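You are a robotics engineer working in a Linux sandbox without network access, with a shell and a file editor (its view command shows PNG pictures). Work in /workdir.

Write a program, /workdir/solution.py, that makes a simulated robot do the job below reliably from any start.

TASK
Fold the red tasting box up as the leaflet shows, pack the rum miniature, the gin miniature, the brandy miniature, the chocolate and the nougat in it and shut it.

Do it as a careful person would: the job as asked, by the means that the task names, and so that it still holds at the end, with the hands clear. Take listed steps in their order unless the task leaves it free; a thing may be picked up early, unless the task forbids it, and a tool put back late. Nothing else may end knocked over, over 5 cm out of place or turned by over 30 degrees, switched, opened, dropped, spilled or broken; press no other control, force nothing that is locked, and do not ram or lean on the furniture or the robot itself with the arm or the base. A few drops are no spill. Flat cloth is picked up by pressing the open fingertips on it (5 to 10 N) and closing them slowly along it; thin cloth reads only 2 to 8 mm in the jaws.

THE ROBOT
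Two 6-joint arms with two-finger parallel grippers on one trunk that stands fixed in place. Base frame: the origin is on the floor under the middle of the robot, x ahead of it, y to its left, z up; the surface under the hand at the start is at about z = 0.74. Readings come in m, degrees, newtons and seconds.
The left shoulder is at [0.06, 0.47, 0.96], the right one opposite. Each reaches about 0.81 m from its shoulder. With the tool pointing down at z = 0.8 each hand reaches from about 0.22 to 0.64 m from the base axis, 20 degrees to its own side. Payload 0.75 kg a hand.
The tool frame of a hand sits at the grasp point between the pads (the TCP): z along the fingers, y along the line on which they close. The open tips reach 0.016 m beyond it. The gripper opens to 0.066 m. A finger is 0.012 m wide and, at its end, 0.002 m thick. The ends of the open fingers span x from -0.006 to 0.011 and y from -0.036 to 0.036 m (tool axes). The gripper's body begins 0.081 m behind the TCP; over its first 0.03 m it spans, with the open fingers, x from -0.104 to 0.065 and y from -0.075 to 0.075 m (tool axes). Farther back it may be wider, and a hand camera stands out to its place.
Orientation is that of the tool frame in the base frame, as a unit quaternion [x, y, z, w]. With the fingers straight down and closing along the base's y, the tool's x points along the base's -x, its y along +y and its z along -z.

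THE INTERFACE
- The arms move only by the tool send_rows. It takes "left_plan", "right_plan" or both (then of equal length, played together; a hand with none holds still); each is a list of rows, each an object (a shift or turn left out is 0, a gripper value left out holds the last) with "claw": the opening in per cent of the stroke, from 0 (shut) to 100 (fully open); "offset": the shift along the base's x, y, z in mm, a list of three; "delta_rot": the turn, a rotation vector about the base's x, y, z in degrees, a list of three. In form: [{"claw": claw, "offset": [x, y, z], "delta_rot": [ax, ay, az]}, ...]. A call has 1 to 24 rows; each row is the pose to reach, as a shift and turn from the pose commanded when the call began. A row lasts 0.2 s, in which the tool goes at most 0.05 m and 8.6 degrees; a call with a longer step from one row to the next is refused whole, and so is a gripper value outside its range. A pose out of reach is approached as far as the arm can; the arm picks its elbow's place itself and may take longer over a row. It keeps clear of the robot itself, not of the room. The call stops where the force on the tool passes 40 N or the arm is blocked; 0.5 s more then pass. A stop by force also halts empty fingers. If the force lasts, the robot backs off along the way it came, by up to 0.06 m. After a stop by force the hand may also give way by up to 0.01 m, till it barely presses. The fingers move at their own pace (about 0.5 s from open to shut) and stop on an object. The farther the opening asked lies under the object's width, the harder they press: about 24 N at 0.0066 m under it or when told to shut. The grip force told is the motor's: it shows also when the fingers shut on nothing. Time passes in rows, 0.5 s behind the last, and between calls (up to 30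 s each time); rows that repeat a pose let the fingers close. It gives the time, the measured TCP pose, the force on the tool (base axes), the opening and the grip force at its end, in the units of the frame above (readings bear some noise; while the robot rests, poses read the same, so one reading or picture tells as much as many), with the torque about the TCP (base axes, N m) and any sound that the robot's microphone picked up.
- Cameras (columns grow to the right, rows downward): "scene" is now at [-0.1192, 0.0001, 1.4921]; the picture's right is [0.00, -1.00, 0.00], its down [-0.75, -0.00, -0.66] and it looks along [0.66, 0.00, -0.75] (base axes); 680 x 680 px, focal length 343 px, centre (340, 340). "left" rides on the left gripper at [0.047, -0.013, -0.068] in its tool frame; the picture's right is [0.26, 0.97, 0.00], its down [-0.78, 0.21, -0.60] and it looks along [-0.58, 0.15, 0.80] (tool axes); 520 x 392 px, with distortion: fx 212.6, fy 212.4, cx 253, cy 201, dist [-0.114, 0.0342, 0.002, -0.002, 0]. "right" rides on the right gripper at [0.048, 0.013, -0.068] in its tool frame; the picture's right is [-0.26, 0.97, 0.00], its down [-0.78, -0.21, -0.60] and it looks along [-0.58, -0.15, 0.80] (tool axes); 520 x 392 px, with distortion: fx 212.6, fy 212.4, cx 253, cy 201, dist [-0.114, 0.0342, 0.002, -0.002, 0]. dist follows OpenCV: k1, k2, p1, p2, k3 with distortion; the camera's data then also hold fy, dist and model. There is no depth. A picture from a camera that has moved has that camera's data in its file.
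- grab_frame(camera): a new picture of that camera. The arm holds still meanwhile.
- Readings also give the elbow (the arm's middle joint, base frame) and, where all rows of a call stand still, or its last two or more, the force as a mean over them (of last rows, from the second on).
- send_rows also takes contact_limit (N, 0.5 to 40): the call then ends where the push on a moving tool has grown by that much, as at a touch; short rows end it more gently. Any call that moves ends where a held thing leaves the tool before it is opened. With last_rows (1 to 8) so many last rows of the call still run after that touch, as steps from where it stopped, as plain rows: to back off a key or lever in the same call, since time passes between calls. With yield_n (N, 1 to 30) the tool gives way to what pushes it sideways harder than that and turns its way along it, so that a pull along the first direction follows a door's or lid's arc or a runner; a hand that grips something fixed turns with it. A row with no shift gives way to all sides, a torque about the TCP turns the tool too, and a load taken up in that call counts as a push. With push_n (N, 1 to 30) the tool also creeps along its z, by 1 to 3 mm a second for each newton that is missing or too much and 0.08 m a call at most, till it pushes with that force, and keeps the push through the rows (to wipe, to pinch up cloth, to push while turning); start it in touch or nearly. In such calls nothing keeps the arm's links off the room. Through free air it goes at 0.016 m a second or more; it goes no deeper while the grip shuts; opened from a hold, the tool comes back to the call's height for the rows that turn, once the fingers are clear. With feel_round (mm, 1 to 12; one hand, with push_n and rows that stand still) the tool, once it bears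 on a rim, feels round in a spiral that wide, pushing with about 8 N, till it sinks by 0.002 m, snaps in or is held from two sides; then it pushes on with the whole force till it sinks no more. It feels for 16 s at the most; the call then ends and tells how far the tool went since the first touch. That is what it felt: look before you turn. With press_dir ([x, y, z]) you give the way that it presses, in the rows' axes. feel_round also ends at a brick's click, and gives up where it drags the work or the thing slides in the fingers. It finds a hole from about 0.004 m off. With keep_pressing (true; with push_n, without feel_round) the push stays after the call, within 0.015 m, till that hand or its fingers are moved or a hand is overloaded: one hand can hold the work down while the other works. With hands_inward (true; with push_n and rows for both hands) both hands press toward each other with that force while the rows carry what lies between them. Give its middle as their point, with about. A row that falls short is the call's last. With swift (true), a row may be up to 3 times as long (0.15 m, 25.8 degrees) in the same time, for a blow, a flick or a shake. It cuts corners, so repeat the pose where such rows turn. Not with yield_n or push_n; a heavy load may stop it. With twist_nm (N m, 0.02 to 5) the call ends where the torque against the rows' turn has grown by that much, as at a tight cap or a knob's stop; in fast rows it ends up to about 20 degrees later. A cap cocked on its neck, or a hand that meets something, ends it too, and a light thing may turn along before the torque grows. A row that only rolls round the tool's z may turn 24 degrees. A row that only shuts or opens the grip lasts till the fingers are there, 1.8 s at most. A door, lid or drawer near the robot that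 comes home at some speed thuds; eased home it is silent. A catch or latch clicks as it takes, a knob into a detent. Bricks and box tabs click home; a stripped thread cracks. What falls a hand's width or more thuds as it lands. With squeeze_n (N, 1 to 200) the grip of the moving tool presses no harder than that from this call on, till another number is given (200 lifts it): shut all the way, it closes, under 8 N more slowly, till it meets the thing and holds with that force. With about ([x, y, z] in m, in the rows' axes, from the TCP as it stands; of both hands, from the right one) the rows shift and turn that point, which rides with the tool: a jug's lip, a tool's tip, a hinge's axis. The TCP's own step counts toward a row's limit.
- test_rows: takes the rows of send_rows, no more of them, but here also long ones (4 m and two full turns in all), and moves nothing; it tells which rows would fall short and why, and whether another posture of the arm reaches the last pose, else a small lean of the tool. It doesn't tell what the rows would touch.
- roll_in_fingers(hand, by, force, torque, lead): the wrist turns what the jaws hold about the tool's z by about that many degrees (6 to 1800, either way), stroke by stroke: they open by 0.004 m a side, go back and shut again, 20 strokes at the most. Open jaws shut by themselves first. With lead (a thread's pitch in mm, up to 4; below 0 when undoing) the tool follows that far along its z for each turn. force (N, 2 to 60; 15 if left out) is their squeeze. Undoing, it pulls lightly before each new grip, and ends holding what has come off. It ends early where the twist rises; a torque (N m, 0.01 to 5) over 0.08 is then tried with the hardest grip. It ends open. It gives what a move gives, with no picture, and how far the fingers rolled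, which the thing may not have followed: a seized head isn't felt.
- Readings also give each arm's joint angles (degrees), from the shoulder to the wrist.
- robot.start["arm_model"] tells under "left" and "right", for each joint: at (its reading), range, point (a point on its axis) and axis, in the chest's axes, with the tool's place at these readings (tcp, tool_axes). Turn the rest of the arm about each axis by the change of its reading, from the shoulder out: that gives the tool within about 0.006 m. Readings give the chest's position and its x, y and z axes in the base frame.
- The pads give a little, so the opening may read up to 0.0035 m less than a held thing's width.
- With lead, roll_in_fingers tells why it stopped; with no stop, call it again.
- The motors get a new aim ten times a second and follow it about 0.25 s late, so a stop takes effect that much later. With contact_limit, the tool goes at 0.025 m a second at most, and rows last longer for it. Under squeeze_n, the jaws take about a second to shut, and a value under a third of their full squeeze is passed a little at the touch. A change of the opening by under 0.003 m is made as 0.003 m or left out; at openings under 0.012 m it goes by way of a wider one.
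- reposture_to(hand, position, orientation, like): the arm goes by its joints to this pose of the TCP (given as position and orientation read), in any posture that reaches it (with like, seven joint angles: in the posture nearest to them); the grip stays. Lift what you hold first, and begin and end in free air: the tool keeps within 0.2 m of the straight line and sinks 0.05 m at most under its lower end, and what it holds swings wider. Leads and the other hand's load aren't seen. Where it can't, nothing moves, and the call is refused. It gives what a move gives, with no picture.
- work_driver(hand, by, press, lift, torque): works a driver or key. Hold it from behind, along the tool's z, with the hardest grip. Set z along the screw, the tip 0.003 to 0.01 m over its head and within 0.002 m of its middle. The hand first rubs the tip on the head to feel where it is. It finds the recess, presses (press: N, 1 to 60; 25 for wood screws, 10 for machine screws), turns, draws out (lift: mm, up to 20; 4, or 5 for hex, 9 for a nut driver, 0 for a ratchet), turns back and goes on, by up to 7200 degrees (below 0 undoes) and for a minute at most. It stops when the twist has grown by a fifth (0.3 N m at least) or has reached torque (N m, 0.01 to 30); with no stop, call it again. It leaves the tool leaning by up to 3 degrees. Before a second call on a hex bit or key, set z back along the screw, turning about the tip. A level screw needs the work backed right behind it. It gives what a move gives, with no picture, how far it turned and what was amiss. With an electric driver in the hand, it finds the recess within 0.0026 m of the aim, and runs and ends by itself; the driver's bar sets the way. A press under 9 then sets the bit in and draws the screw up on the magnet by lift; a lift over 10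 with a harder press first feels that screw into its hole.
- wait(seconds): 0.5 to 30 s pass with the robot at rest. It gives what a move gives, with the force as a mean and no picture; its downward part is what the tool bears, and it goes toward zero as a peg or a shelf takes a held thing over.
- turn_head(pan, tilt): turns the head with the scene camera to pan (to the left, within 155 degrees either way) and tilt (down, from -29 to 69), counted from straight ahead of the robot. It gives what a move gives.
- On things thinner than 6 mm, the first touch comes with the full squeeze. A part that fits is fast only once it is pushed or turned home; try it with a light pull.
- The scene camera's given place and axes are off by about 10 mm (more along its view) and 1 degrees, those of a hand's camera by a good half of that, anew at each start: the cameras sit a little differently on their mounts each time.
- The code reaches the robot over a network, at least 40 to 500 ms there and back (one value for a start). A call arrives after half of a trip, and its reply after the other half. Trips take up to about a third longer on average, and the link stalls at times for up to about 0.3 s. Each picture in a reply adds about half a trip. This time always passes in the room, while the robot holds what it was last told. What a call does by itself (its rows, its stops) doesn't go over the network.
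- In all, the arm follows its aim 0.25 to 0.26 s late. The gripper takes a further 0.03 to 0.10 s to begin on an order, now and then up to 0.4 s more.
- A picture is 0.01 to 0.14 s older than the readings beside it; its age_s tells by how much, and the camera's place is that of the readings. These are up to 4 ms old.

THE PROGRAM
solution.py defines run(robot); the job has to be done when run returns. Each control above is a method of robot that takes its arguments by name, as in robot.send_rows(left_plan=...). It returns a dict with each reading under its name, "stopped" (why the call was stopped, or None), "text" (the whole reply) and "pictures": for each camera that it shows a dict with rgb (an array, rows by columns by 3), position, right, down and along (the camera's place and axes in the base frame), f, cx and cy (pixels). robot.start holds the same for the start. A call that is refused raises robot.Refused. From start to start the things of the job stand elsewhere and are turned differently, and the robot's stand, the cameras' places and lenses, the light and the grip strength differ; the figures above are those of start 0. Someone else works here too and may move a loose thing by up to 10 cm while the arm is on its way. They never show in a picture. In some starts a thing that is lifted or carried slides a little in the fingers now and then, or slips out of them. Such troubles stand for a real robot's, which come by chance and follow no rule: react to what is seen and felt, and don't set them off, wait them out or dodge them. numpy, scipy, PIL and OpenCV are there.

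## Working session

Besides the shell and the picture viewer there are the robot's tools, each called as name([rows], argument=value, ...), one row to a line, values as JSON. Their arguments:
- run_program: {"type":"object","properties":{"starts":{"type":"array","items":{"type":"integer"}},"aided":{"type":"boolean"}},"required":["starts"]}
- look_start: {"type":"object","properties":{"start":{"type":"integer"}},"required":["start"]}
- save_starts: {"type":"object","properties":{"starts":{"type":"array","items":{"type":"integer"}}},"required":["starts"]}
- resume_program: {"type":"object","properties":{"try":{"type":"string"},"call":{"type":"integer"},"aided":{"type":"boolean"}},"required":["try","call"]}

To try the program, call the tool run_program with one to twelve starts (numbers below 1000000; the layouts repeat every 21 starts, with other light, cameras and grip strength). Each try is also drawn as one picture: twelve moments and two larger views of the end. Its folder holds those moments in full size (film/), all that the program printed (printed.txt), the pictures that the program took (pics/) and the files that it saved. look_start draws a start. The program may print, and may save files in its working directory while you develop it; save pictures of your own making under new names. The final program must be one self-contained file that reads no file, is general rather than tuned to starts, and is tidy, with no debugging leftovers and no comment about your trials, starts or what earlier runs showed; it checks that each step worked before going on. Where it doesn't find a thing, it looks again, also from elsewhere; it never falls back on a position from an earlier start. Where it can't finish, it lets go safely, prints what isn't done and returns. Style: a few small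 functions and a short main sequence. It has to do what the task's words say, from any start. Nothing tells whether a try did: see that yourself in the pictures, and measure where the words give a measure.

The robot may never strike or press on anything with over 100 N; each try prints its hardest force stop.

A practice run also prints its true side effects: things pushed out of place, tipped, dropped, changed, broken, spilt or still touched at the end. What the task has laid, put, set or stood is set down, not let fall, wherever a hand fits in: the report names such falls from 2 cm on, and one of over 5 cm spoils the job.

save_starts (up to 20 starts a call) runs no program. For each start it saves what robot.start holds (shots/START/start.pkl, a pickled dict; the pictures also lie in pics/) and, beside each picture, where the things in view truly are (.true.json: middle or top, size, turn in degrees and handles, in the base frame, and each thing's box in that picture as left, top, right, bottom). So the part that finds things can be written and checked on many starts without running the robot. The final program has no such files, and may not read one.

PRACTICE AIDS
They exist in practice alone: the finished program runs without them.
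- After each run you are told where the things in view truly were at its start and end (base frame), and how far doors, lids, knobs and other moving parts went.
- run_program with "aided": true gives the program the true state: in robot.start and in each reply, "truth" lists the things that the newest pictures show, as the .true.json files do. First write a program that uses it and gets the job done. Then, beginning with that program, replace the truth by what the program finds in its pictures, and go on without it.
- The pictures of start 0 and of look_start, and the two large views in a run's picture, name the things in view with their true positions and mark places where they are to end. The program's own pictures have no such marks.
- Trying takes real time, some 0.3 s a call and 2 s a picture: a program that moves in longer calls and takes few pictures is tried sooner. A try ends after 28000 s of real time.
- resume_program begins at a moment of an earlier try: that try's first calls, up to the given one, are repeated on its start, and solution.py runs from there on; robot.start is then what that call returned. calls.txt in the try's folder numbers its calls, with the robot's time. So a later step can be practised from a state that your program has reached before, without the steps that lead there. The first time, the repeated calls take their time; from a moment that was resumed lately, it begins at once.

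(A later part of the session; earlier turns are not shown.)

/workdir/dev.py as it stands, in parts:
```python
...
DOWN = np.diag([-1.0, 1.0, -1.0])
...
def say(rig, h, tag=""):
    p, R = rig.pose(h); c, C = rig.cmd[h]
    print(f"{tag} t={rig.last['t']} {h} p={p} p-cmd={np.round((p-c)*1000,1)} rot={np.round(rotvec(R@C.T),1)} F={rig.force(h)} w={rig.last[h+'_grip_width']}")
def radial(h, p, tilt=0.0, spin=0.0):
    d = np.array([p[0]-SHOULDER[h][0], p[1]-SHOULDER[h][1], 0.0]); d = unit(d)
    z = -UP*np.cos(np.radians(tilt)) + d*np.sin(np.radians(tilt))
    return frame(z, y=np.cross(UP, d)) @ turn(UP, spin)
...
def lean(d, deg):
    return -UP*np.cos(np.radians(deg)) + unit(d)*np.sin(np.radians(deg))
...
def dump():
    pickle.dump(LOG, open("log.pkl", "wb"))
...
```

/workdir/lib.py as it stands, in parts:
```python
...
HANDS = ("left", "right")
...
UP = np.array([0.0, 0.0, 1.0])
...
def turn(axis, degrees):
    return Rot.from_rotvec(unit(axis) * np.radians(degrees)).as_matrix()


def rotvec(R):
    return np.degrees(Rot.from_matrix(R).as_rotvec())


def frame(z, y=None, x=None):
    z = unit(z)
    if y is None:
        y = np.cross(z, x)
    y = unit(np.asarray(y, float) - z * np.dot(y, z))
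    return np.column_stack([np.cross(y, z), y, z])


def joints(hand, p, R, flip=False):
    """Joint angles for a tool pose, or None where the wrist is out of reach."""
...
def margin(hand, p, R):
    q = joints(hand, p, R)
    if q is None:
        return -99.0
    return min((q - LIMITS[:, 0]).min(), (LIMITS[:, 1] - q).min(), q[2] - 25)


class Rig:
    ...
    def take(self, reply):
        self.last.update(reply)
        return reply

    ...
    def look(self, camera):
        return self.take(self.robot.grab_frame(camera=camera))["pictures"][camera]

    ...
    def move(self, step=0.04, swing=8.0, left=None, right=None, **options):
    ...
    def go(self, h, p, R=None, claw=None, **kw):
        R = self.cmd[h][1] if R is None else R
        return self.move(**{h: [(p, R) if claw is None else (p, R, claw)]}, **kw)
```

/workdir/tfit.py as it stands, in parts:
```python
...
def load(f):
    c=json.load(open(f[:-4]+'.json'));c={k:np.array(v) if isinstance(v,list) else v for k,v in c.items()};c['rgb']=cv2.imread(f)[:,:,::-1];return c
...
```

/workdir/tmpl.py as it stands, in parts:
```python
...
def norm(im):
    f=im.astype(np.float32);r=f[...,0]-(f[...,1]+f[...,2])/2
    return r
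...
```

View /workdir/v/a.png

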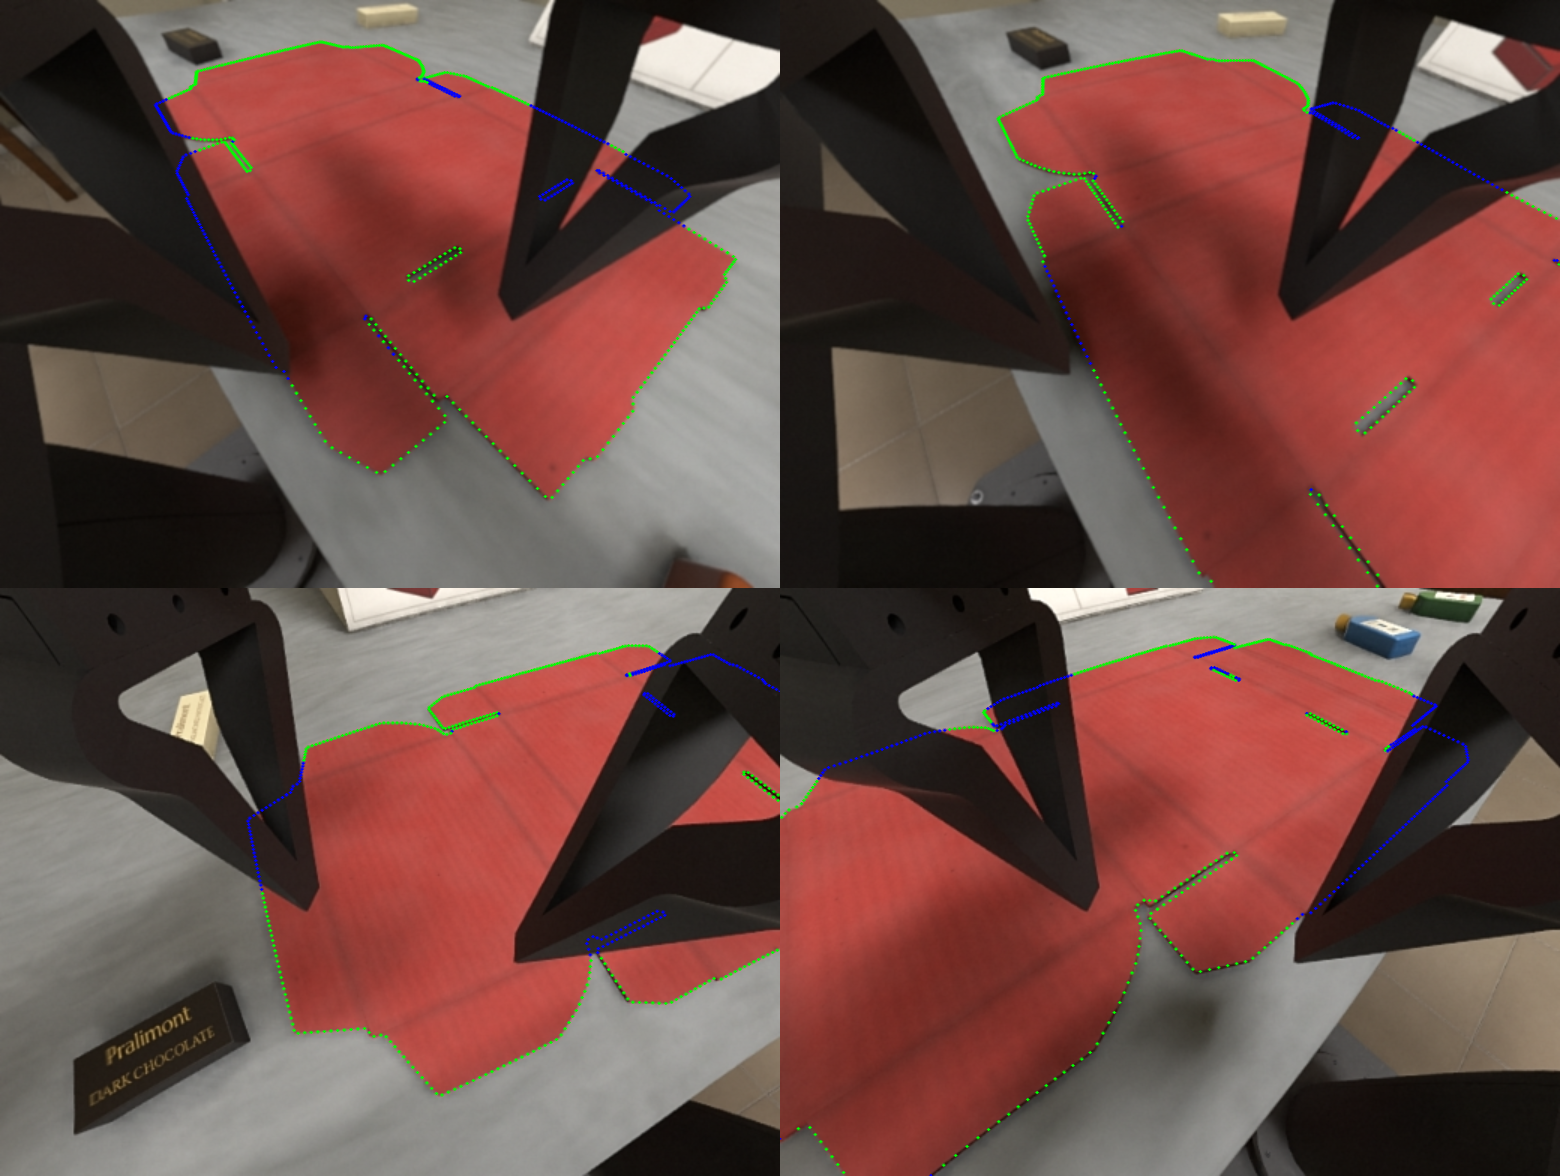

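```bash
cd /workdir
python3 -c "
import pickle,cv2,numpy as np
from scipy.spatial.transform import Rotation as Rot
np.set_printoptions(precision=3,suppress=True,linewidth=200)
for h in ('left','right'):
  G=[]
  for s in range(21):
    d=pickle.load(open(f'shots/{s}/start.pkl','rb'));c=d['pictures'][h];R=Rot.from_quat(d[h+'_orientation']).as_matrix()
    if s<4: print(h,s,np.round((c['position']-d[h+'_position'])@R*1000,1),c['right']@R,c['along']@R,c['f'],c['cx'],c['cy'],c['dist'],c['rgb'].shape)
    if s<8: G.append(cv2.resize((255*(c['rgb'][120:260,130:390,::-1]/255)**0.6).astype(np.uint8),None,fx=1.5,fy=1.5))
  cv2.imwrite(f'v/{h}.png',np.vstack([np.hstack(G[:4]),np.hstack(G[4:])]))
cv2.imwrite('v/a.png',np.vstack([cv2.imread('v/left.png'),cv2.imread('v/right.png')]))
"
```

```text
left 0 [ 47.6 -13.4 -66.7] [ 0.257  0.966 -0.   ] [-0.576  0.153  0.803] 212.6 253.0 201.0 [-0.114  0.034  0.002 -0.002  0.   ] (392, 520, 3)
left 1 [ 47.7 -13.2 -66.7] [ 0.257  0.966 -0.002] [-0.577  0.155  0.802] 212.6 253.0 201.0 [-0.114  0.034  0.002 -0.002  0.   ] (392, 520, 3)
left 2 [ 47.7 -13.3 -66.6] [0.256 0.967 0.002] [-0.578  0.151  0.802] 212.6 253.0 201.0 [-0.114  0.034  0.002 -0.002  0.   ] (392, 520, 3)
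left 3 [ 47.5 -13.3 -66.9] [0.256 0.967 0.002] [-0.577  0.151  0.803] 212.6 253.0 201.0 [-0.114  0.034  0.002 -0.002  0.   ] (392, 520, 3)
right 0 [ 47.6  10.8 -67.3] [-0.256  0.967  0.001] [-0.577 -0.154  0.802] 212.6 253.0 201.0 [-0.114  0.034  0.002 -0.002  0.   ] (392, 520, 3)
right 1 [ 47.1  10.9 -67.6] [-0.256  0.967 -0.002] [-0.576 -0.151  0.804] 212.6 253.0 201.0 [-0.114  0.034  0.002 -0.002  0.   ] (392, 520, 3)
right 2 [ 47.2  10.8 -67.2] [-0.256  0.967  0.001] [-0.576 -0.154  0.803] 212.6 253.0 201.0 [-0.114  0.034  0.002 -0.002  0.   ] (392, 520, 3)
right 3 [ 47.2  11.  -67.5] [-0.257  0.966  0.002] [-0.577 -0.155  0.802] 212.6 253.0 201.0 [-0.114  0.034  0.002 -0.002  0.   ] (392, 520, 3)
```

View /workdir/v/a.png

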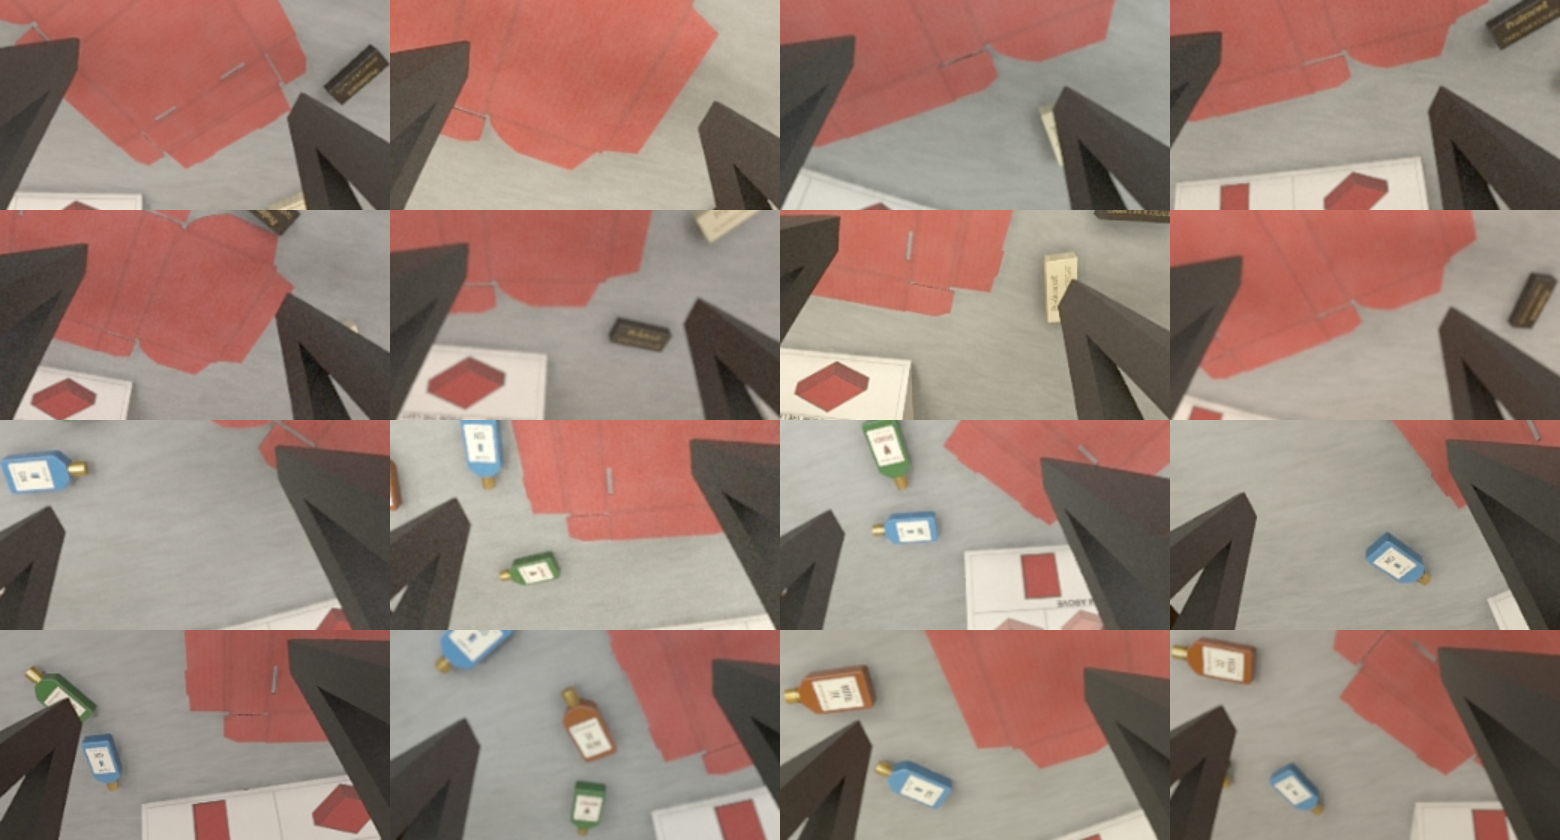

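```bash
cd /workdir; cat > e3.py <<'EOF'
def run(robot):
    rig = Rig(robot)
    pl, pr = np.array([0.38,0.2,0.85]), np.array([0.38,-0.12,0.85])
    rig.move(left=[(pl, DOWN)], right=[(pr, DOWN)])
    W = {}
    for claw in (100, 70, 40, 0):
        rig.move(left=[(pl, DOWN, claw)]*4, right=[(pr, DOWN, claw)]*4)
        print(rig.last["left_grip_width"], rig.last["right_grip_width"])
        rig.look("left"); rig.look("right")
    pl = np.array([0.40,0.10,0.95]); Rl = frame([0.2,-1,-0.0], x=[0,0,1]) 
    Rl = frame(lean([0.3,-1,0], 60), x=[0,0,-1])
    rig.go("left", pl, Rl, 100); say(rig, "left")
    pr = np.array([0.43,-0.02,0.92])
    for spin, claw in ((0,100),(45,100),(90,100),(0,0),(90,0),(-90,0)):
        rig.move(right=[(pr, turn(UP, spin+17)@DOWN, claw)]*2); say(rig, "right"); rig.look("left")
    rig.go("left", [0.33,0.4,1.0], DOWN)
    def test(h, p, R):
        c, C = rig.cmd[h]
        r = robot.test_rows(**{h+"_plan": [dict(offset=((np.array(p)-c)*1000).tolist(), delta_rot=rotvec(R@C.T).tolist())]})
        return r
    print(test("right", [0.2,-0.1,0.76], DOWN))
    dump()
EOF
./mk e3.py
```

```text
(no output)
```

run_program(starts=[19])

```text
start 19: the program ran to its end; ended at 32 s after 28 calls; force stops 0; side effects: none; picture: runs/008_start19/film.png
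truly, at the start (base frame, m): red tasting box middle [0.399, -0.024, 0.741], turned -4.0 degrees; rum miniature middle [0.287, -0.279, 0.75], turned 180.0 degrees; red tasting box inside top [0.399, -0.022, 0.743], turned -4.0 degrees; gin miniature middle [0.404, -0.297, 0.75], turned -104.0 degrees; brandy miniature middle [0.397, -0.482, 0.75], turned -76.0 degrees; chocolate middle [0.364, 0.359, 0.749], turned -86.0 degrees; nougat middle [0.636, 0.298, 0.749], turned -16.0 degrees; red tasting box inner wall middle [0.386, -0.178, 0.741], turned to 0.0 degrees (shut 90.0, open 0.0); red tasting box wall top middle [0.389, -0.152, 0.741], turned to -0.0 degrees (shut 90.0, open 0.0); red tasting box front wall middle [0.391, -0.124, 0.741], turned to -0.0 degrees (shut 90.0, open 0.0); red tasting box left front ear middle [0.265, -0.116, 0.741], turned to -0.0 degrees (shut 90.0, open 0.0); red tasting box right front ear middle [0.516, -0.136, 0.741], turned to -0.0 degrees (shut 90.0, open 0.0); red tasting box left back ear middle [0.281, 0.086, 0.741], turned to 0.0 degrees (shut 90.0, open 0.0); red tasting box left lid wing middle [0.299, 0.184, 0.741], turned to 0.0 degrees (shut 90.0, open 0.0); red tasting box back wall middle [0.406, 0.077, 0.741], turned to -0.0 degrees (shut 90.0, open 0.0); red tasting box lid middle [0.414, 0.172, 0.741], turned to 0.0 degrees (shut 90.0, open 0.0)
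truly, at the end (base frame, m): red tasting box middle [0.399, -0.024, 0.741], turned -4.0 degrees; rum miniature middle [0.287, -0.279, 0.75], turned 180.0 degrees; red tasting box inside top [0.399, -0.022, 0.743], turned -4.0 degrees; gin miniature middle [0.404, -0.297, 0.75], turned -104.0 degrees; brandy miniature middle [0.397, -0.482, 0.75], turned -76.0 degrees; chocolate middle [0.364, 0.359, 0.749], turned -86.0 degrees; nougat middle [0.636, 0.298, 0.749], turned -16.0 degrees; red tasting box right side middle [0.524, -0.034, 0.741], turned to 0.0 degrees (shut 90.0, open 0.0); red tasting box front wall middle [0.391, -0.124, 0.741], turned to -0.0 degrees (shut 90.0, open 0.0); red tasting box back wall middle [0.406, 0.077, 0.741], turned to -0.0 degrees (shut 90.0, open 0.0); red tasting box wall top middle [0.389, -0.152, 0.741], turned to -0.0 degrees (shut 90.0, open 0.0); red tasting box right back ear middle [0.531, 0.066, 0.741], turned to 0.0 degrees (shut 90.0, open 0.0); red tasting box right front ear middle [0.516, -0.136, 0.741], turned to -0.0 degrees (shut 90.0, open 0.0); red tasting box left side middle [0.273, -0.014, 0.741], turned to 0.0 degrees (shut 90.0, open 0.0); red tasting box inner wall middle [0.386, -0.178, 0.741], turned to 0.0 degrees (shut 90.0, open 0.0); red tasting box left back ear middle [0.281, 0.086, 0.741], turned to 0.0 degrees (shut 90.0, open 0.0)
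truly, parts that move: red tasting box inner wall turns from 90 (shut) to 0 (open) degrees: 0 at the start, 0 to 0 on the way, 0 at the end; red tasting box wall top turns from 90 (shut) to 0 (open) degrees: -0 at the start, -0 to -0 on the way, -0 at the end; red tasting box front wall turns from 90 (shut) to 0 (open) degrees: -0 at the start, -0 to -0 on the way, -0 at the end; red tasting box left front ear turns from 90 (shut) to 0 (open) degrees: -0 at the start, -0 to -0 on the way, -0 at the end; red tasting box right front ear turns from 90 (shut) to 0 (open) degrees: -0 at the start, -0 to -0 on the way, -0 at the end; red tasting box left back ear turns from 90 (shut) to 0 (open) degrees: 0 at the start, 0 to 0 on the way, 0 at the end; red tasting box left lid wing turns from 90 (shut) to 0 (open) degrees: 0 at the start, 0 to 0 on the way, 0 at the end; red tasting box back wall turns from 90 (shut) to 0 (open) degrees: -0 at the start, -0 to -0 on the way, -0 at the end
0.066 0.066
0.046 0.046
0.026 0.026
0.0 0.0
 t=12.9 left p=[0.395  0.1011 0.9496] p-cmd=[-5.   1.1 -0.4] rot=[ 0.2  1.3 -1.1] F=[-3.5  2.3  1.5] w=0.066
 t=14.7 right p=[ 0.4319 -0.0234  0.9146] p-cmd=[ 1.9 -3.4 -5.4] rot=[-0.7  0.6 -0.6] F=[-4.3 -4.9 -0.1] w=0.0655
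 t=16.8 right p=[ 0.43   -0.0205  0.9168] p-cmd=[ 0.  -0.5 -3.2] rot=[ 0.2  1.3 -0.5] F=[-3.4 -2.4 -0.3] w=0.0655
STOP None ['right hand out of reach, approached as far as the arm can: row 5 (row 5: the arm is stretched; short by 0.002 m and 4.0 degrees)']
 t=18.6 right p=[ 0.4293 -0.0211  0.9136] p-cmd=[0. 0. 0.] rot=[0. 0. 0.] F=[-0.7  0.9 -1.5] w=0.0655
 t=21.8 right p=[ 0.4308 -0.0238  0.9205] p-cmd=[ 0.8 -3.8  0.5] rot=[-1.8 -0.4  0.7] F=[-1.4 -2.5  0. ] w=0.0
 t=25.2 right p=[ 0.4277 -0.0191  0.9132] p-cmd=[-2.3  0.9 -6.8] rot=[-0.3  0.9  0.4] F=[ 0.3  1.2 -0.4] w=0.0
STOP None ['right hand out of reach, approached as far as the arm can: row 13 (row 13: the arm is stretched; short by 0.002 m and 4.0 degrees)']
 t=28.6 right p=[ 0.4305 -0.0232  0.9221] p-cmd=[0. 0. 0.] rot=[0. 0. 0.] F=[1.5 0.7 0.4] w=0.0
{'stopped': None, 'text': "right hand would fall short: row 1 (row 1: the arm would meet the robot's body; short by 0.011 m and 0.0 degrees; no clear posture reaches the last pose from here; it does with the tool turned by [-11.0, 11.0, 0.0] degrees about the base axes)", 'right hand would fall short': "row 1 (row 1: the arm would meet the robot's body; short by 0.011 m and 0.0 degrees; no clear posture reaches the last pose from here; it does with the tool turned by [-11.0, 11.0, 0.0] degrees about the base axes)", 'pictures': {}}
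```

```bash
cd /workdir; python3 sheet.py 8 3 1.1 hand@-9: ; python3 -c "
import cv2;a=cv2.imread('v/a.png');cv2.imwrite('v/a.png',(255*(a/255)**0.6).astype('uint8'))"
```

```text
(no output)
```

View /workdir/v/a.png

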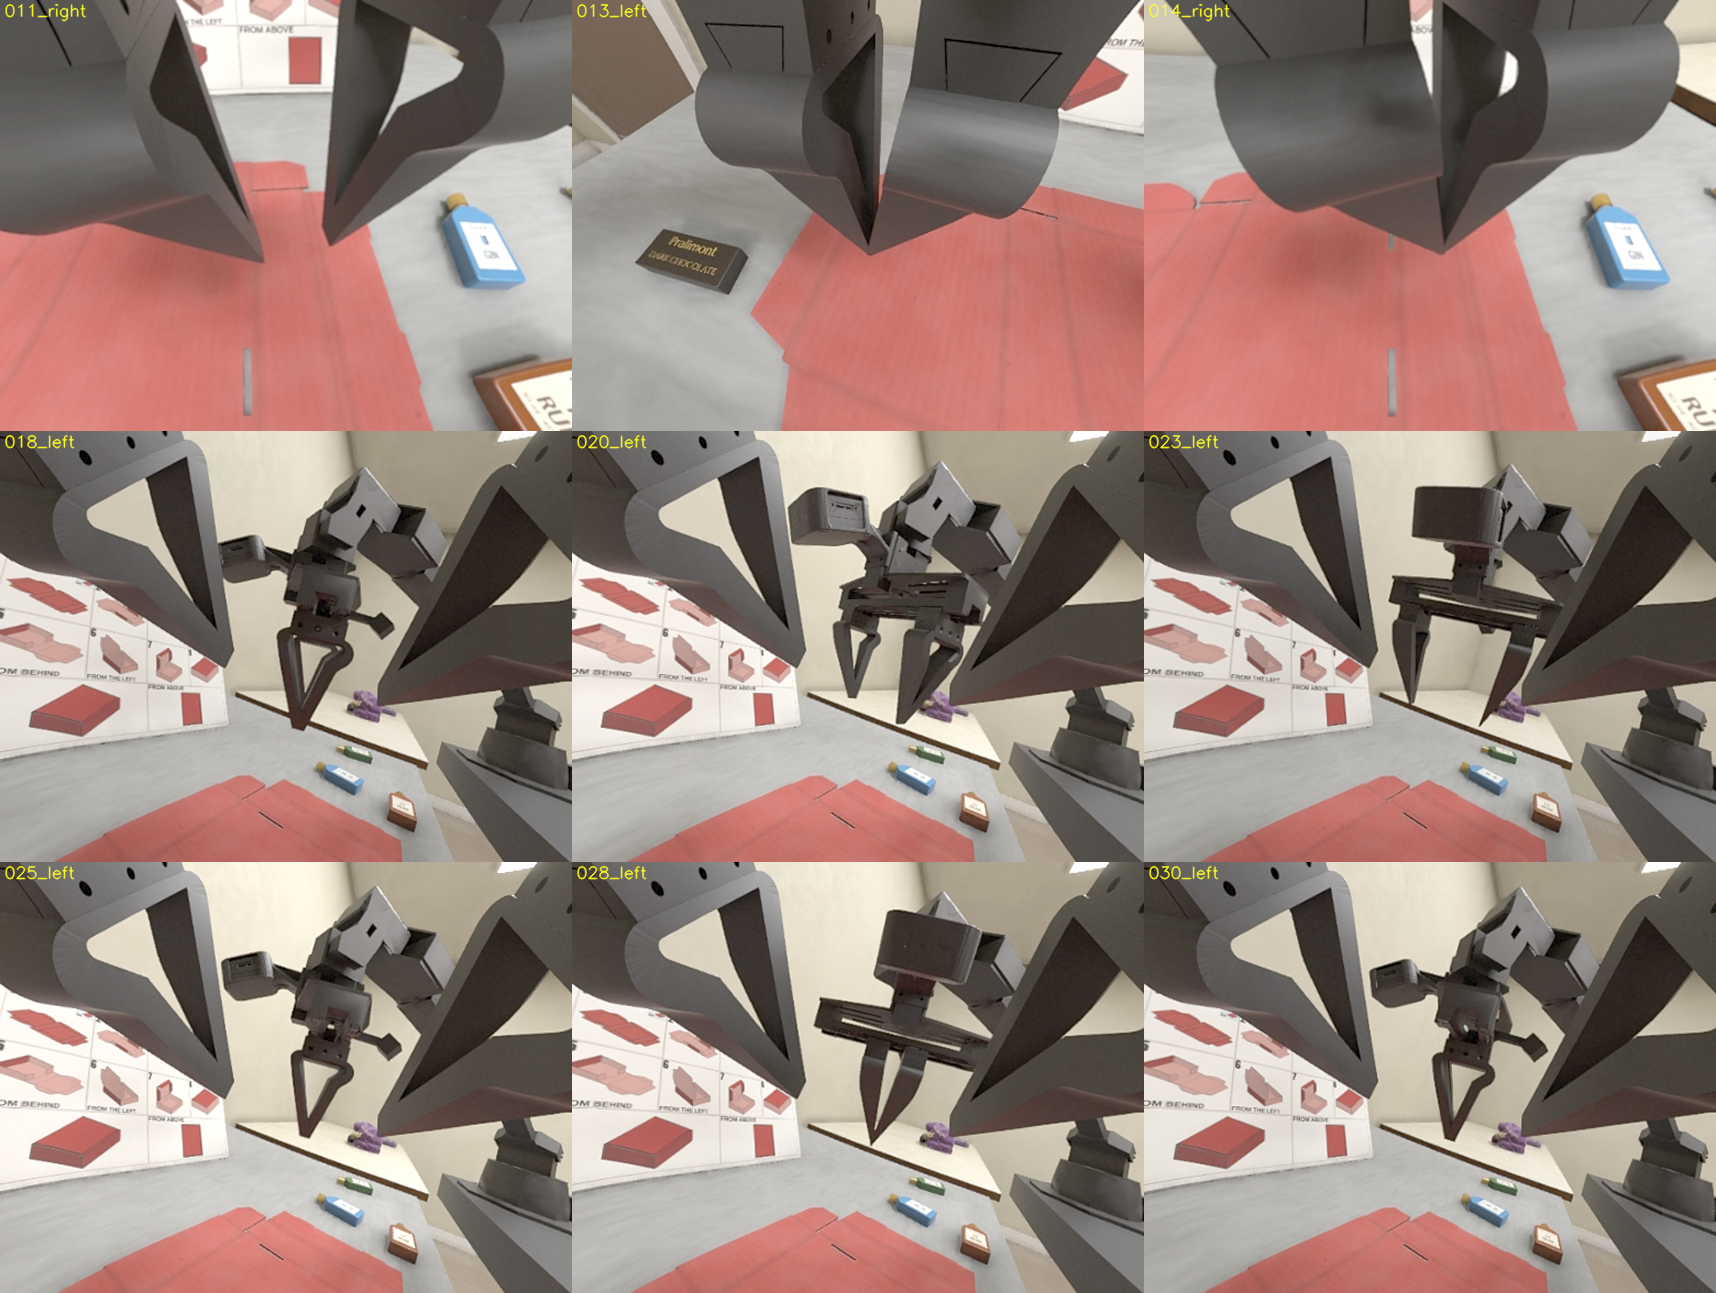

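```bash
cd /workdir; cat > ffit.py <<'EOF'
import json,glob,cv2,numpy as np,sys,pickle
from scipy.spatial.transform import Rotation as Rot
from scipy.optimize import least_squares
from scipy.ndimage import map_coordinates
np.set_printoptions(precision=2,suppress=True,linewidth=200)
NOM={'left':([47.6,-13.3,-66.7],[0.2565,0.9665,0],[-0.577,0.153,0.802]),'right':([47.3,10.9,-67.4],[-0.2565,0.9665,0],[-0.577,-0.153,0.802])}
def proj(h,d,P):
    p,r,a=map(np.array,NOM[h]);a=a/np.linalg.norm(a);r=r-a*(r@a);r/=np.linalg.norm(r)
    R=Rot.from_rotvec(np.radians(d[3:])).as_matrix()@np.column_stack([r,np.cross(a,r),a])
    q=(P-p-d[:3])@R;x=q[:,0]/q[:,2];y=q[:,1]/q[:,2];r2=x*x+y*y
    k1,k2,p1,p2=-0.114,0.0342,0.002,-0.002;g=1+k1*r2+k2*r2*r2
    x,y=x*g+2*p1*x*y+p2*(r2+2*x*x),y*g+p1*(r2+2*y*y)+2*p2*x*y
    return np.column_stack([x*212.6+252.5,y*212.4+200.5])
# shape: x1,y1,xa,ya ; x2,xc ; z1,z2
S0=np.array([4,0.5,17,11,-3,-13,16,16.0])
def lines(S,w):
    P=[];T=[]
    for s in (1,-1):
        c1=np.array([S[0],S[1],S[6]]);a=np.array([S[2],S[3],-14]);c2=np.array([S[4],0,S[7]]);c=np.array([S[5],0,-34]);c1p=np.array([S[0],0,S[6]])
        for A,B,n in ((a,c1,20),(c1p,c2,4),(c2,c,25)):
            for t in (np.arange(n)+0.8)/(n+0.6):
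                P.append((A+(B-A)*t+[0,w/2,0])*[1,s,1]);T.append((B-A)*[1,s,1]*s/np.linalg.norm(B-A))
    return np.array(P),np.array(T)
cams=[];
for s in range(21):
    d=pickle.load(open(f'shots/{s}/start.pkl','rb'))
    for k,h in enumerate(('left','right')): cams.append(dict(h=h,id=2*s+k,w=66,rgb=d['pictures'][h]['rgb']))
fs=[f for f in sorted(glob.glob('runs/008_start19/pics/*.png')) if 'scene' not in f][2:8]
for i,f in enumerate(fs):
    h='left' if 'left' in f else 'right';cams.append(dict(h=h,id=38+(h=='right'),w=[66,46,26][i//2],rgb=cv2.imread(f)[:,:,::-1]))
for c in cams: c['v']=c['rgb'].max(-1).astype(np.float32)
def match(c,d,S,w):
    P,T=lines(S,c['w']);u=proj(c['h'],d,P);t=proj(c['h'],d,P+T*0.1)-u;nn=np.column_stack([-t[:,1],t[:,0]]);nn/=np.linalg.norm(nn,axis=1)[:,None]
    s=np.arange(-w-1,w+1.1,0.5);G=u[:,None]+nn[:,None]*s[None,:,None]
    pr=map_coordinates(c['v'],[G[...,1],G[...,0]],order=1,cval=np.nan)
    g=np.nan_to_num(pr[:,4:]-pr[:,:-4]);k=(g/(np.nan_to_num(pr[:,:-4],nan=255)+30)*np.exp(-0.5*(s[2:-2]/w)**2)).argmax(1);i=np.arange(len(k))
    k=np.clip(k,2,g.shape[1]-3);k=k-2+np.stack([g[i,k+j] for j in range(-2,3)]).argmax(0)
    ok=(g[i,k]>20)&(k>0)&(k<g.shape[1]-1);k=np.clip(k,1,g.shape[1]-2)
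    a,b,e=g[i,k-1],g[i,k],g[i,k+1];off=s[2:-2][k]+0.25*np.clip((a-e)/np.minimum(a-2*b+e,-1e-6),-1,1)
    return ok,u+nn*off[:,None],nn
def res(c,d,P,m):
    ok,q,nn=m;return ((proj(c['h'],d,P[ok])-q[ok])*nn[ok]).sum(1)
D=np.zeros((42,6));S=S0.copy();PR=np.array([3,3,3,.5,.5,.5])
for w in (30,25,18,12,8,5,4,3):
    ms=[match(c,D[c['id']],S,w) for c in cams]
    for it in range(3):
        x=np.r_[S,D.ravel()];Hh=np.zeros((len(x),)*2);g=np.zeros(len(x))
        L={ww:[lines(S+e,ww)[0] for e in np.vstack([np.zeros(8),np.eye(8)*1e-3])] for ww in (66,46,26)}
        for c,m in zip(cams,ms):
            d=D[c['id']];Ls=L[c['w']];r=res(c,d,Ls[0],m)
            J=np.column_stack([res(c,d,P,m)-r for P in Ls[1:]]+[res(c,d+e,Ls[0],m)-r for e in np.eye(6)*1e-3])/1e-3
            W=1/(1+(r/(w/5))**2)/(w/5)**2;ix=np.r_[0:8,8+6*c['id']+np.arange(6)]
            Hh[np.ix_(ix,ix)]+=J.T@(J*W[:,None]);g[ix]+=J.T@(W*r)
        pr=np.r_[5,1,5,5,5,5,.1,1,np.tile(PR,42)];Hh+=np.diag(1/pr**2);g+=(x-np.r_[S0,np.zeros(252)])/pr**2
        x-=np.linalg.solve(Hh,g);S=x[:8];D=x[8:].reshape(-1,6)
    print(w,S)
print('left',D[::2].mean(0),D[::2].std(0),'right',D[1::2].mean(0),D[1::2].std(0));print(D[38:40],D[:2])
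print(np.array([np.median(abs(res(c,D[c['id']],lines(S,c['w'])[0],m))) for c,m in zip(cams,ms)]))
out=[]
for k in (0,1,12,13,44,47):
    c=cams[k];im=cv2.resize(c['rgb'][100:330,60:460,::-1],None,fx=1.5,fy=1.5);u=proj(c['h'],D[c['id']],lines(S,c['w'])[0])-[60,100]
    for a,o in zip(u,ms[k][0]): cv2.circle(im,tuple(((a+0.5)*1.5*16-8).astype(int).tolist()),16,(0,255,0) if o else (255,0,0),-1,cv2.LINE_AA,4)
    out.append(im)
cv2.imwrite('v/a.png',np.vstack([np.hstack(out[i:i+2]) for i in (0,2,4)]))
EOF
time python3 ffit.py
```

```text
30 [ 9.52  0.61 16.   15.57 -0.9  -9.91 16.   15.09]
25 [ 9.73 -0.15 17.04  8.25 -0.66 -9.54 16.   16.16]
18 [ 9.86 -0.6  17.04  9.02 -0.69 -9.53 16.   16.29]
12 [ 9.95 -1.03 17.17  8.53 -0.71 -9.55 16.01 16.44]
8 [ 9.89 -1.09 17.22  8.16 -0.77 -9.58 16.03 16.45]
5 [ 9.6  -0.45 17.08  8.28 -0.88 -9.63 16.04 16.35]
4 [ 9.37  0.12 16.88  8.73 -0.95 -9.65 16.04 16.29]
3 [ 9.11  0.92 16.68  9.23 -1.   -9.69 16.04 16.26]
left [ 0.05  4.52 -0.43  1.46  0.05  0.57] [3.4  2.51 6.78 0.61 0.5  0.42] right [-0.23 -1.19 -1.04 -1.69 -0.08 -0.53] [2.75 2.88 4.71 0.54 0.44 0.3 ]
[[ 2.84  6.5  -7.1   1.41  0.21  0.28]
 [-0.48 -2.46  0.07 -1.85  0.39 -0.68]] [[-0.12  3.   -0.03  1.85  0.49  0.77]
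 [-2.93  2.6   1.46 -2.38 -0.36 -0.16]]
[0.11 0.1  0.13 0.08 0.13 0.14 0.08 0.12 0.11 0.09 0.09 0.09 0.1  0.07 0.09 0.11 0.18 0.12 0.1  0.09 0.17 0.15 0.12 0.09 0.13 0.08 0.15 0.12 0.17 0.11 0.09 0.08 0.12 0.1  0.11 0.15 0.09 0.12 0.1
 0.12 0.13 0.11 0.11 0.13 0.26 0.36 0.61 0.71]
real	0m3.920s
user	0m3.496s
sys	0m0.164s
```

View /workdir/v/a.png

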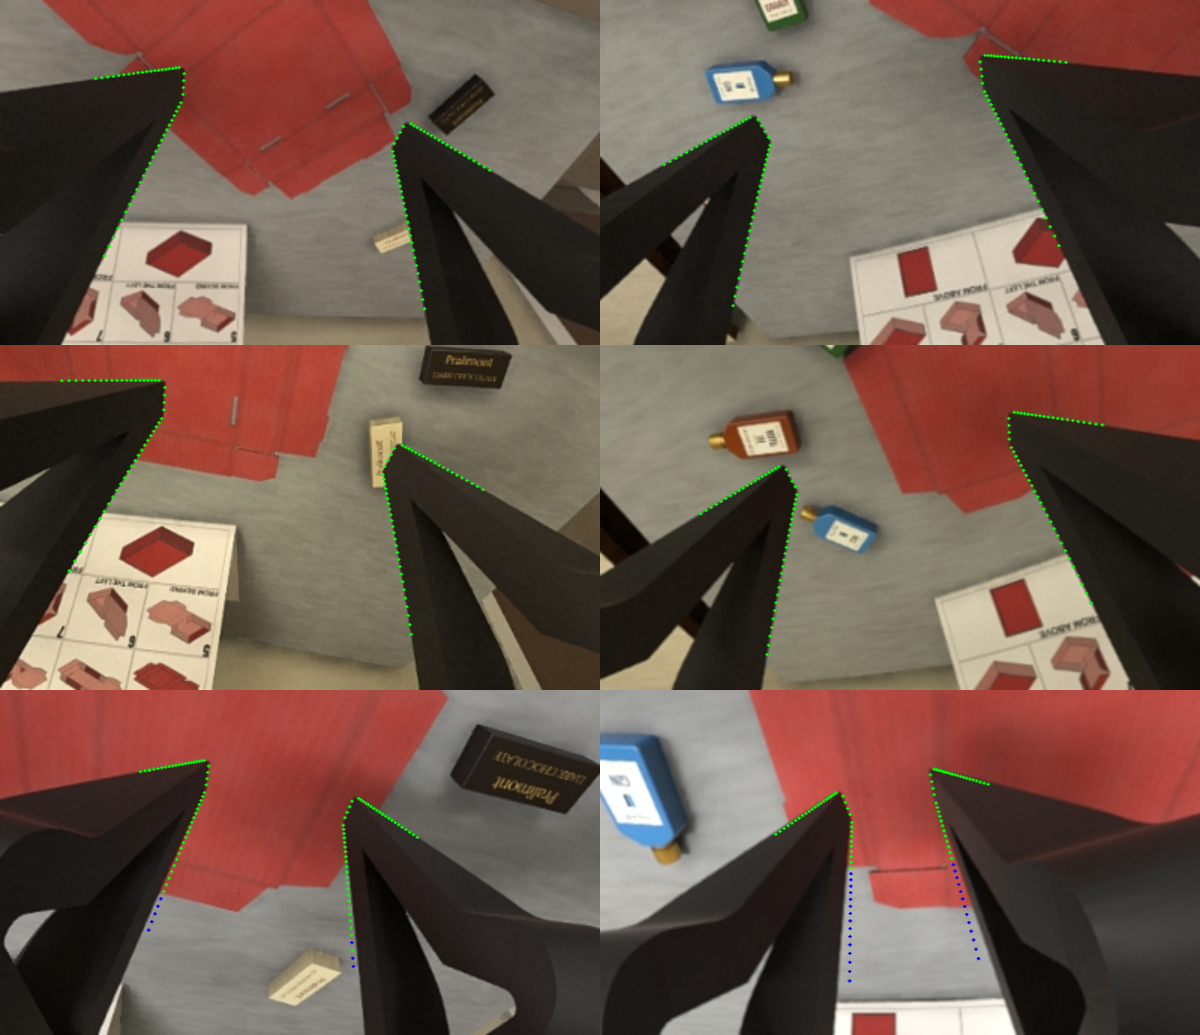

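```bash
cd /workdir; python3 - <<'EOF'
s=open('ffit.py').read()
s=s.replace("S0=np.array([4,0.5,17,11,-3,-13,16,16.0])","S0=np.array([8,0.5,17,11,-1,-10,16,16.0,0,3])")
s=s.replace("c2=np.array([S[4],0,S[7]]);c=np.array([S[5],0,-34]);c1p=np.array([S[0],0,S[6]])","c2=np.array([S[4],S[8],S[7]]);c=np.array([S[5],S[9],-34]);c1p=np.array([S[0],S[8],S[6]])")
s=s.replace("np.zeros(8),np.eye(8)","np.zeros(10),np.eye(10)").replace("np.r_[0:8,8+6*","np.r_[0:10,10+6*").replace(".1,1,np.tile",".1,1,1,5,np.tile").replace("S=x[:8];D=x[8:]","S=x[:10];D=x[10:]")
s=s.replace("(30,25,18,12,8,5,4,3)","(30,25,18,12,8,5,4,3,3,3)")
open('ffit.py','w').write(s)
EOF
python3 ffit.py
```

```text
30 [  9.74   0.82  15.43  16.3   -0.25 -17.48  16.    15.17  -0.15   4.61]
25 [  9.66   0.98  15.6   14.33  -0.26 -17.86  15.99  15.63  -0.26   4.52]
18 [  9.52   1.32  15.45  14.81  -0.37 -18.08  16.    15.81  -0.19   4.64]
12 [  9.35   1.76  15.36  14.99  -0.46 -18.22  16.    15.96  -0.13   4.73]
8 [  9.21   2.12  15.31  15.05  -0.53 -18.33  16.    16.04  -0.07   4.8 ]
5 [  9.13   2.29  15.29  15.06  -0.56 -18.44  16.01  16.06  -0.04   4.87]
4 [  9.12   2.33  15.28  15.08  -0.57 -18.49  16.01  16.07  -0.03   4.91]
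3 [  9.11   2.37  15.29  15.09  -0.57 -18.56  16.01  16.07  -0.03   4.95]
3 [  9.11   2.36  15.28  15.11  -0.57 -18.57  16.01  16.06  -0.03   4.95]
3 [  9.11   2.37  15.28  15.09  -0.57 -18.57  16.01  16.06  -0.03   4.95]
left [ 0.3   1.45  0.12 -0.09  0.04 -0.06] [4.01 3.3  6.94 0.33 0.29 0.31] right [-0.15  2.2  -0.49  0.01 -0.04  0.13] [3.27 3.8  4.79 0.29 0.24 0.26]
[[ 3.95  3.61 -6.53  0.01 -0.26 -0.29]
 [-0.14  0.7   0.74 -0.19  0.3  -0.05]] [[ 0.   -0.69  0.68 -0.02  0.48 -0.  ]
 [-3.65  7.22  2.39  0.08  0.04  0.75]]
[0.06 0.07 0.06 0.07 0.07 0.06 0.05 0.07 0.06 0.08 0.07 0.04 0.08 0.04 0.06 0.07 0.1  0.06 0.06 0.05 0.07 0.08 0.07 0.06 0.07 0.05 0.06 0.06 0.08 0.08 0.04 0.06 0.07 0.07 0.06 0.08 0.05 0.06 0.07
 0.05 0.06 0.09 0.07 0.05 0.05 0.06 0.09 0.13]
```

```bash
cd /workdir
cat > e4.py <<'EOF'
def run(robot):
    rig = Rig(robot)
    rng = np.random.default_rng(1)
    data = []
    rig.move(left=[([0.33,0.4,1.0], DOWN)], right=[([0.33,-0.4,1.0], DOWN)])
    for h in HANDS:
        s = 1 if h == "left" else -1
        p = np.array([0.36, s*0.15, 0.88]); R = radial(h, p)
        rig.go(h, p+[0,0,0.02], R)
        r = rig.take(robot.reposture_to(hand=h, position=p.tolist(), orientation=Rot.from_matrix(R).as_quat().tolist())); rig.cmd[h] = (p, R)
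        say(rig, h)
        for k in range(14):
            while True:
                p = np.array([rng.uniform(0.32,0.5), s*rng.uniform(-0.08,0.2), rng.uniform(0.8,0.87)])
                R = turn(rng.normal(size=3)*[1,1,0], rng.uniform(0,25)) @ radial(h, p, 10, rng.uniform(-70,70))
                q = joints(h, p, R)
                if margin(h, p, R) > 8 and q[4] > 20 and (p-0.15*R[:,2])[0] > 0.3: break
            ok = rig.go(h, p, R)
            if not ok:
                p, R = rig.cmd[h]; p = p+[0,0,0.02]
                rig.take(robot.reposture_to(hand=h, position=p.tolist(), orientation=Rot.from_matrix(R).as_quat().tolist())); rig.cmd[h] = (p, R)
            data.append((h, "big", rig.cmd[h], dict(rig.last, pictures=None), rig.look(h)))
            for j in range(4):
                d = rng.normal(size=3)*0.006
                rig.go(h, p+d, turn(rng.normal(size=3), 1.5) @ R)
                data.append((h, "small", rig.cmd[h], dict(rig.last, pictures=None), rig.look(h) if j == 3 and k < 5 else None))
            if k < 4:
                rig.take(robot.wait(seconds=2)); data.append((h, "wait", rig.cmd[h], dict(rig.last, pictures=None), None))
        rig.go(h, [0.33, s*0.4, 1.0], DOWN)
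    pickle.dump(data, open("data.pkl", "wb"))
EOF
./mk e4.py
```

```text
(no output)
```

run_program(starts=[19], aided=true)

```text
start 19: the program ran to its end; ended at 191 s after 193 calls; force stops 0; side effects: none; picture: runs/009_start19/film.png
truly, at the start (base frame, m): red tasting box middle [0.399, -0.024, 0.741], turned -4.0 degrees; rum miniature middle [0.287, -0.279, 0.75], turned 180.0 degrees; red tasting box inside top [0.399, -0.022, 0.743], turned -4.0 degrees; gin miniature middle [0.404, -0.297, 0.75], turned -104.0 degrees; brandy miniature middle [0.397, -0.482, 0.75], turned -76.0 degrees; chocolate middle [0.364, 0.359, 0.749], turned -86.0 degrees; nougat middle [0.636, 0.298, 0.749], turned -16.0 degrees; red tasting box inner wall middle [0.386, -0.178, 0.741], turned to 0.0 degrees (shut 90.0, open 0.0); red tasting box wall top middle [0.389, -0.152, 0.741], turned to -0.0 degrees (shut 90.0, open 0.0); red tasting box front wall middle [0.391, -0.124, 0.741], turned to -0.0 degrees (shut 90.0, open 0.0); red tasting box left front ear middle [0.265, -0.116, 0.741], turned to -0.0 degrees (shut 90.0, open 0.0); red tasting box right front ear middle [0.516, -0.136, 0.741], turned to -0.0 degrees (shut 90.0, open 0.0); red tasting box left back ear middle [0.281, 0.086, 0.741], turned to 0.0 degrees (shut 90.0, open 0.0); red tasting box left lid wing middle [0.299, 0.184, 0.741], turned to 0.0 degrees (shut 90.0, open 0.0); red tasting box back wall middle [0.406, 0.077, 0.741], turned to -0.0 degrees (shut 90.0, open 0.0); red tasting box lid middle [0.414, 0.172, 0.741], turned to 0.0 degrees (shut 90.0, open 0.0)
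truly, at the end (base frame, m): red tasting box middle [0.399, -0.024, 0.741], turned -4.0 degrees; rum miniature middle [0.287, -0.279, 0.75], turned 180.0 degrees; red tasting box inside top [0.399, -0.022, 0.743], turned -4.0 degrees; gin miniature middle [0.404, -0.297, 0.75], turned -104.0 degrees; brandy miniature middle [0.397, -0.482, 0.75], turned -76.0 degrees; chocolate middle [0.364, 0.359, 0.749], turned -86.0 degrees; nougat middle [0.636, 0.298, 0.749], turned -16.0 degrees; red tasting box lid flap middle [0.421, 0.263, 0.741], turned to 0.0 degrees (shut 90.0, open 0.0); red tasting box left lid wing middle [0.299, 0.184, 0.741], turned to 0.0 degrees (shut 90.0, open 0.0); red tasting box inner wall middle [0.386, -0.178, 0.741], turned to 0.0 degrees (shut 90.0, open 0.0); red tasting box lid middle [0.414, 0.172, 0.741], turned to 0.0 degrees (shut 90.0, open 0.0); red tasting box wall top middle [0.389, -0.152, 0.741], turned to -0.0 degrees (shut 90.0, open 0.0); red tasting box front wall middle [0.391, -0.124, 0.741], turned to -0.0 degrees (shut 90.0, open 0.0); red tasting box left front ear middle [0.265, -0.116, 0.741], turned to -0.0 degrees (shut 90.0, open 0.0); red tasting box right lid wing middle [0.529, 0.166, 0.741], turned to 0.0 degrees (shut 90.0, open 0.0); red tasting box left back ear middle [0.281, 0.086, 0.741], turned to 0.0 degrees (shut 90.0, open 0.0)
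truly, parts that move: red tasting box inner wall turns from 90 (shut) to 0 (open) degrees: 0 at the start, 0 to 0 on the way, 0 at the end; red tasting box wall top turns from 90 (shut) to 0 (open) degrees: -0 at the start, -0 to -0 on the way, -0 at the end; red tasting box front wall turns from 90 (shut) to 0 (open) degrees: -0 at the start, -0 to -0 on the way, -0 at the end; red tasting box left front ear turns from 90 (shut) to 0 (open) degrees: -0 at the start, -0 to -0 on the way, -0 at the end; red tasting box right front ear turns from 90 (shut) to 0 (open) degrees: -0 at the start, -0 to -0 on the way, -0 at the end; red tasting box left back ear turns from 90 (shut) to 0 (open) degrees: 0 at the start, 0 to 0 on the way, 0 at the end; red tasting box left lid wing turns from 90 (shut) to 0 (open) degrees: 0 at the start, 0 to 0 on the way, 0 at the end; red tasting box back wall turns from 90 (shut) to 0 (open) degrees: -0 at the start, -0 to -0 on the way, -0 at the end
 t=5.1 left p=[0.3604 0.1521 0.8772] p-cmd=[ 0.4  2.1 -2.8] rot=[0.4 0.7 0.1] F=[ 0.6 -0.6  2.1] w=0.066
 t=98.0 right p=[ 0.3603 -0.1522  0.8771] p-cmd=[ 0.3 -2.2 -2.9] rot=[-0.3  0.5 -0.2] F=[-0.1  0.7  1.5] w=0.066
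```

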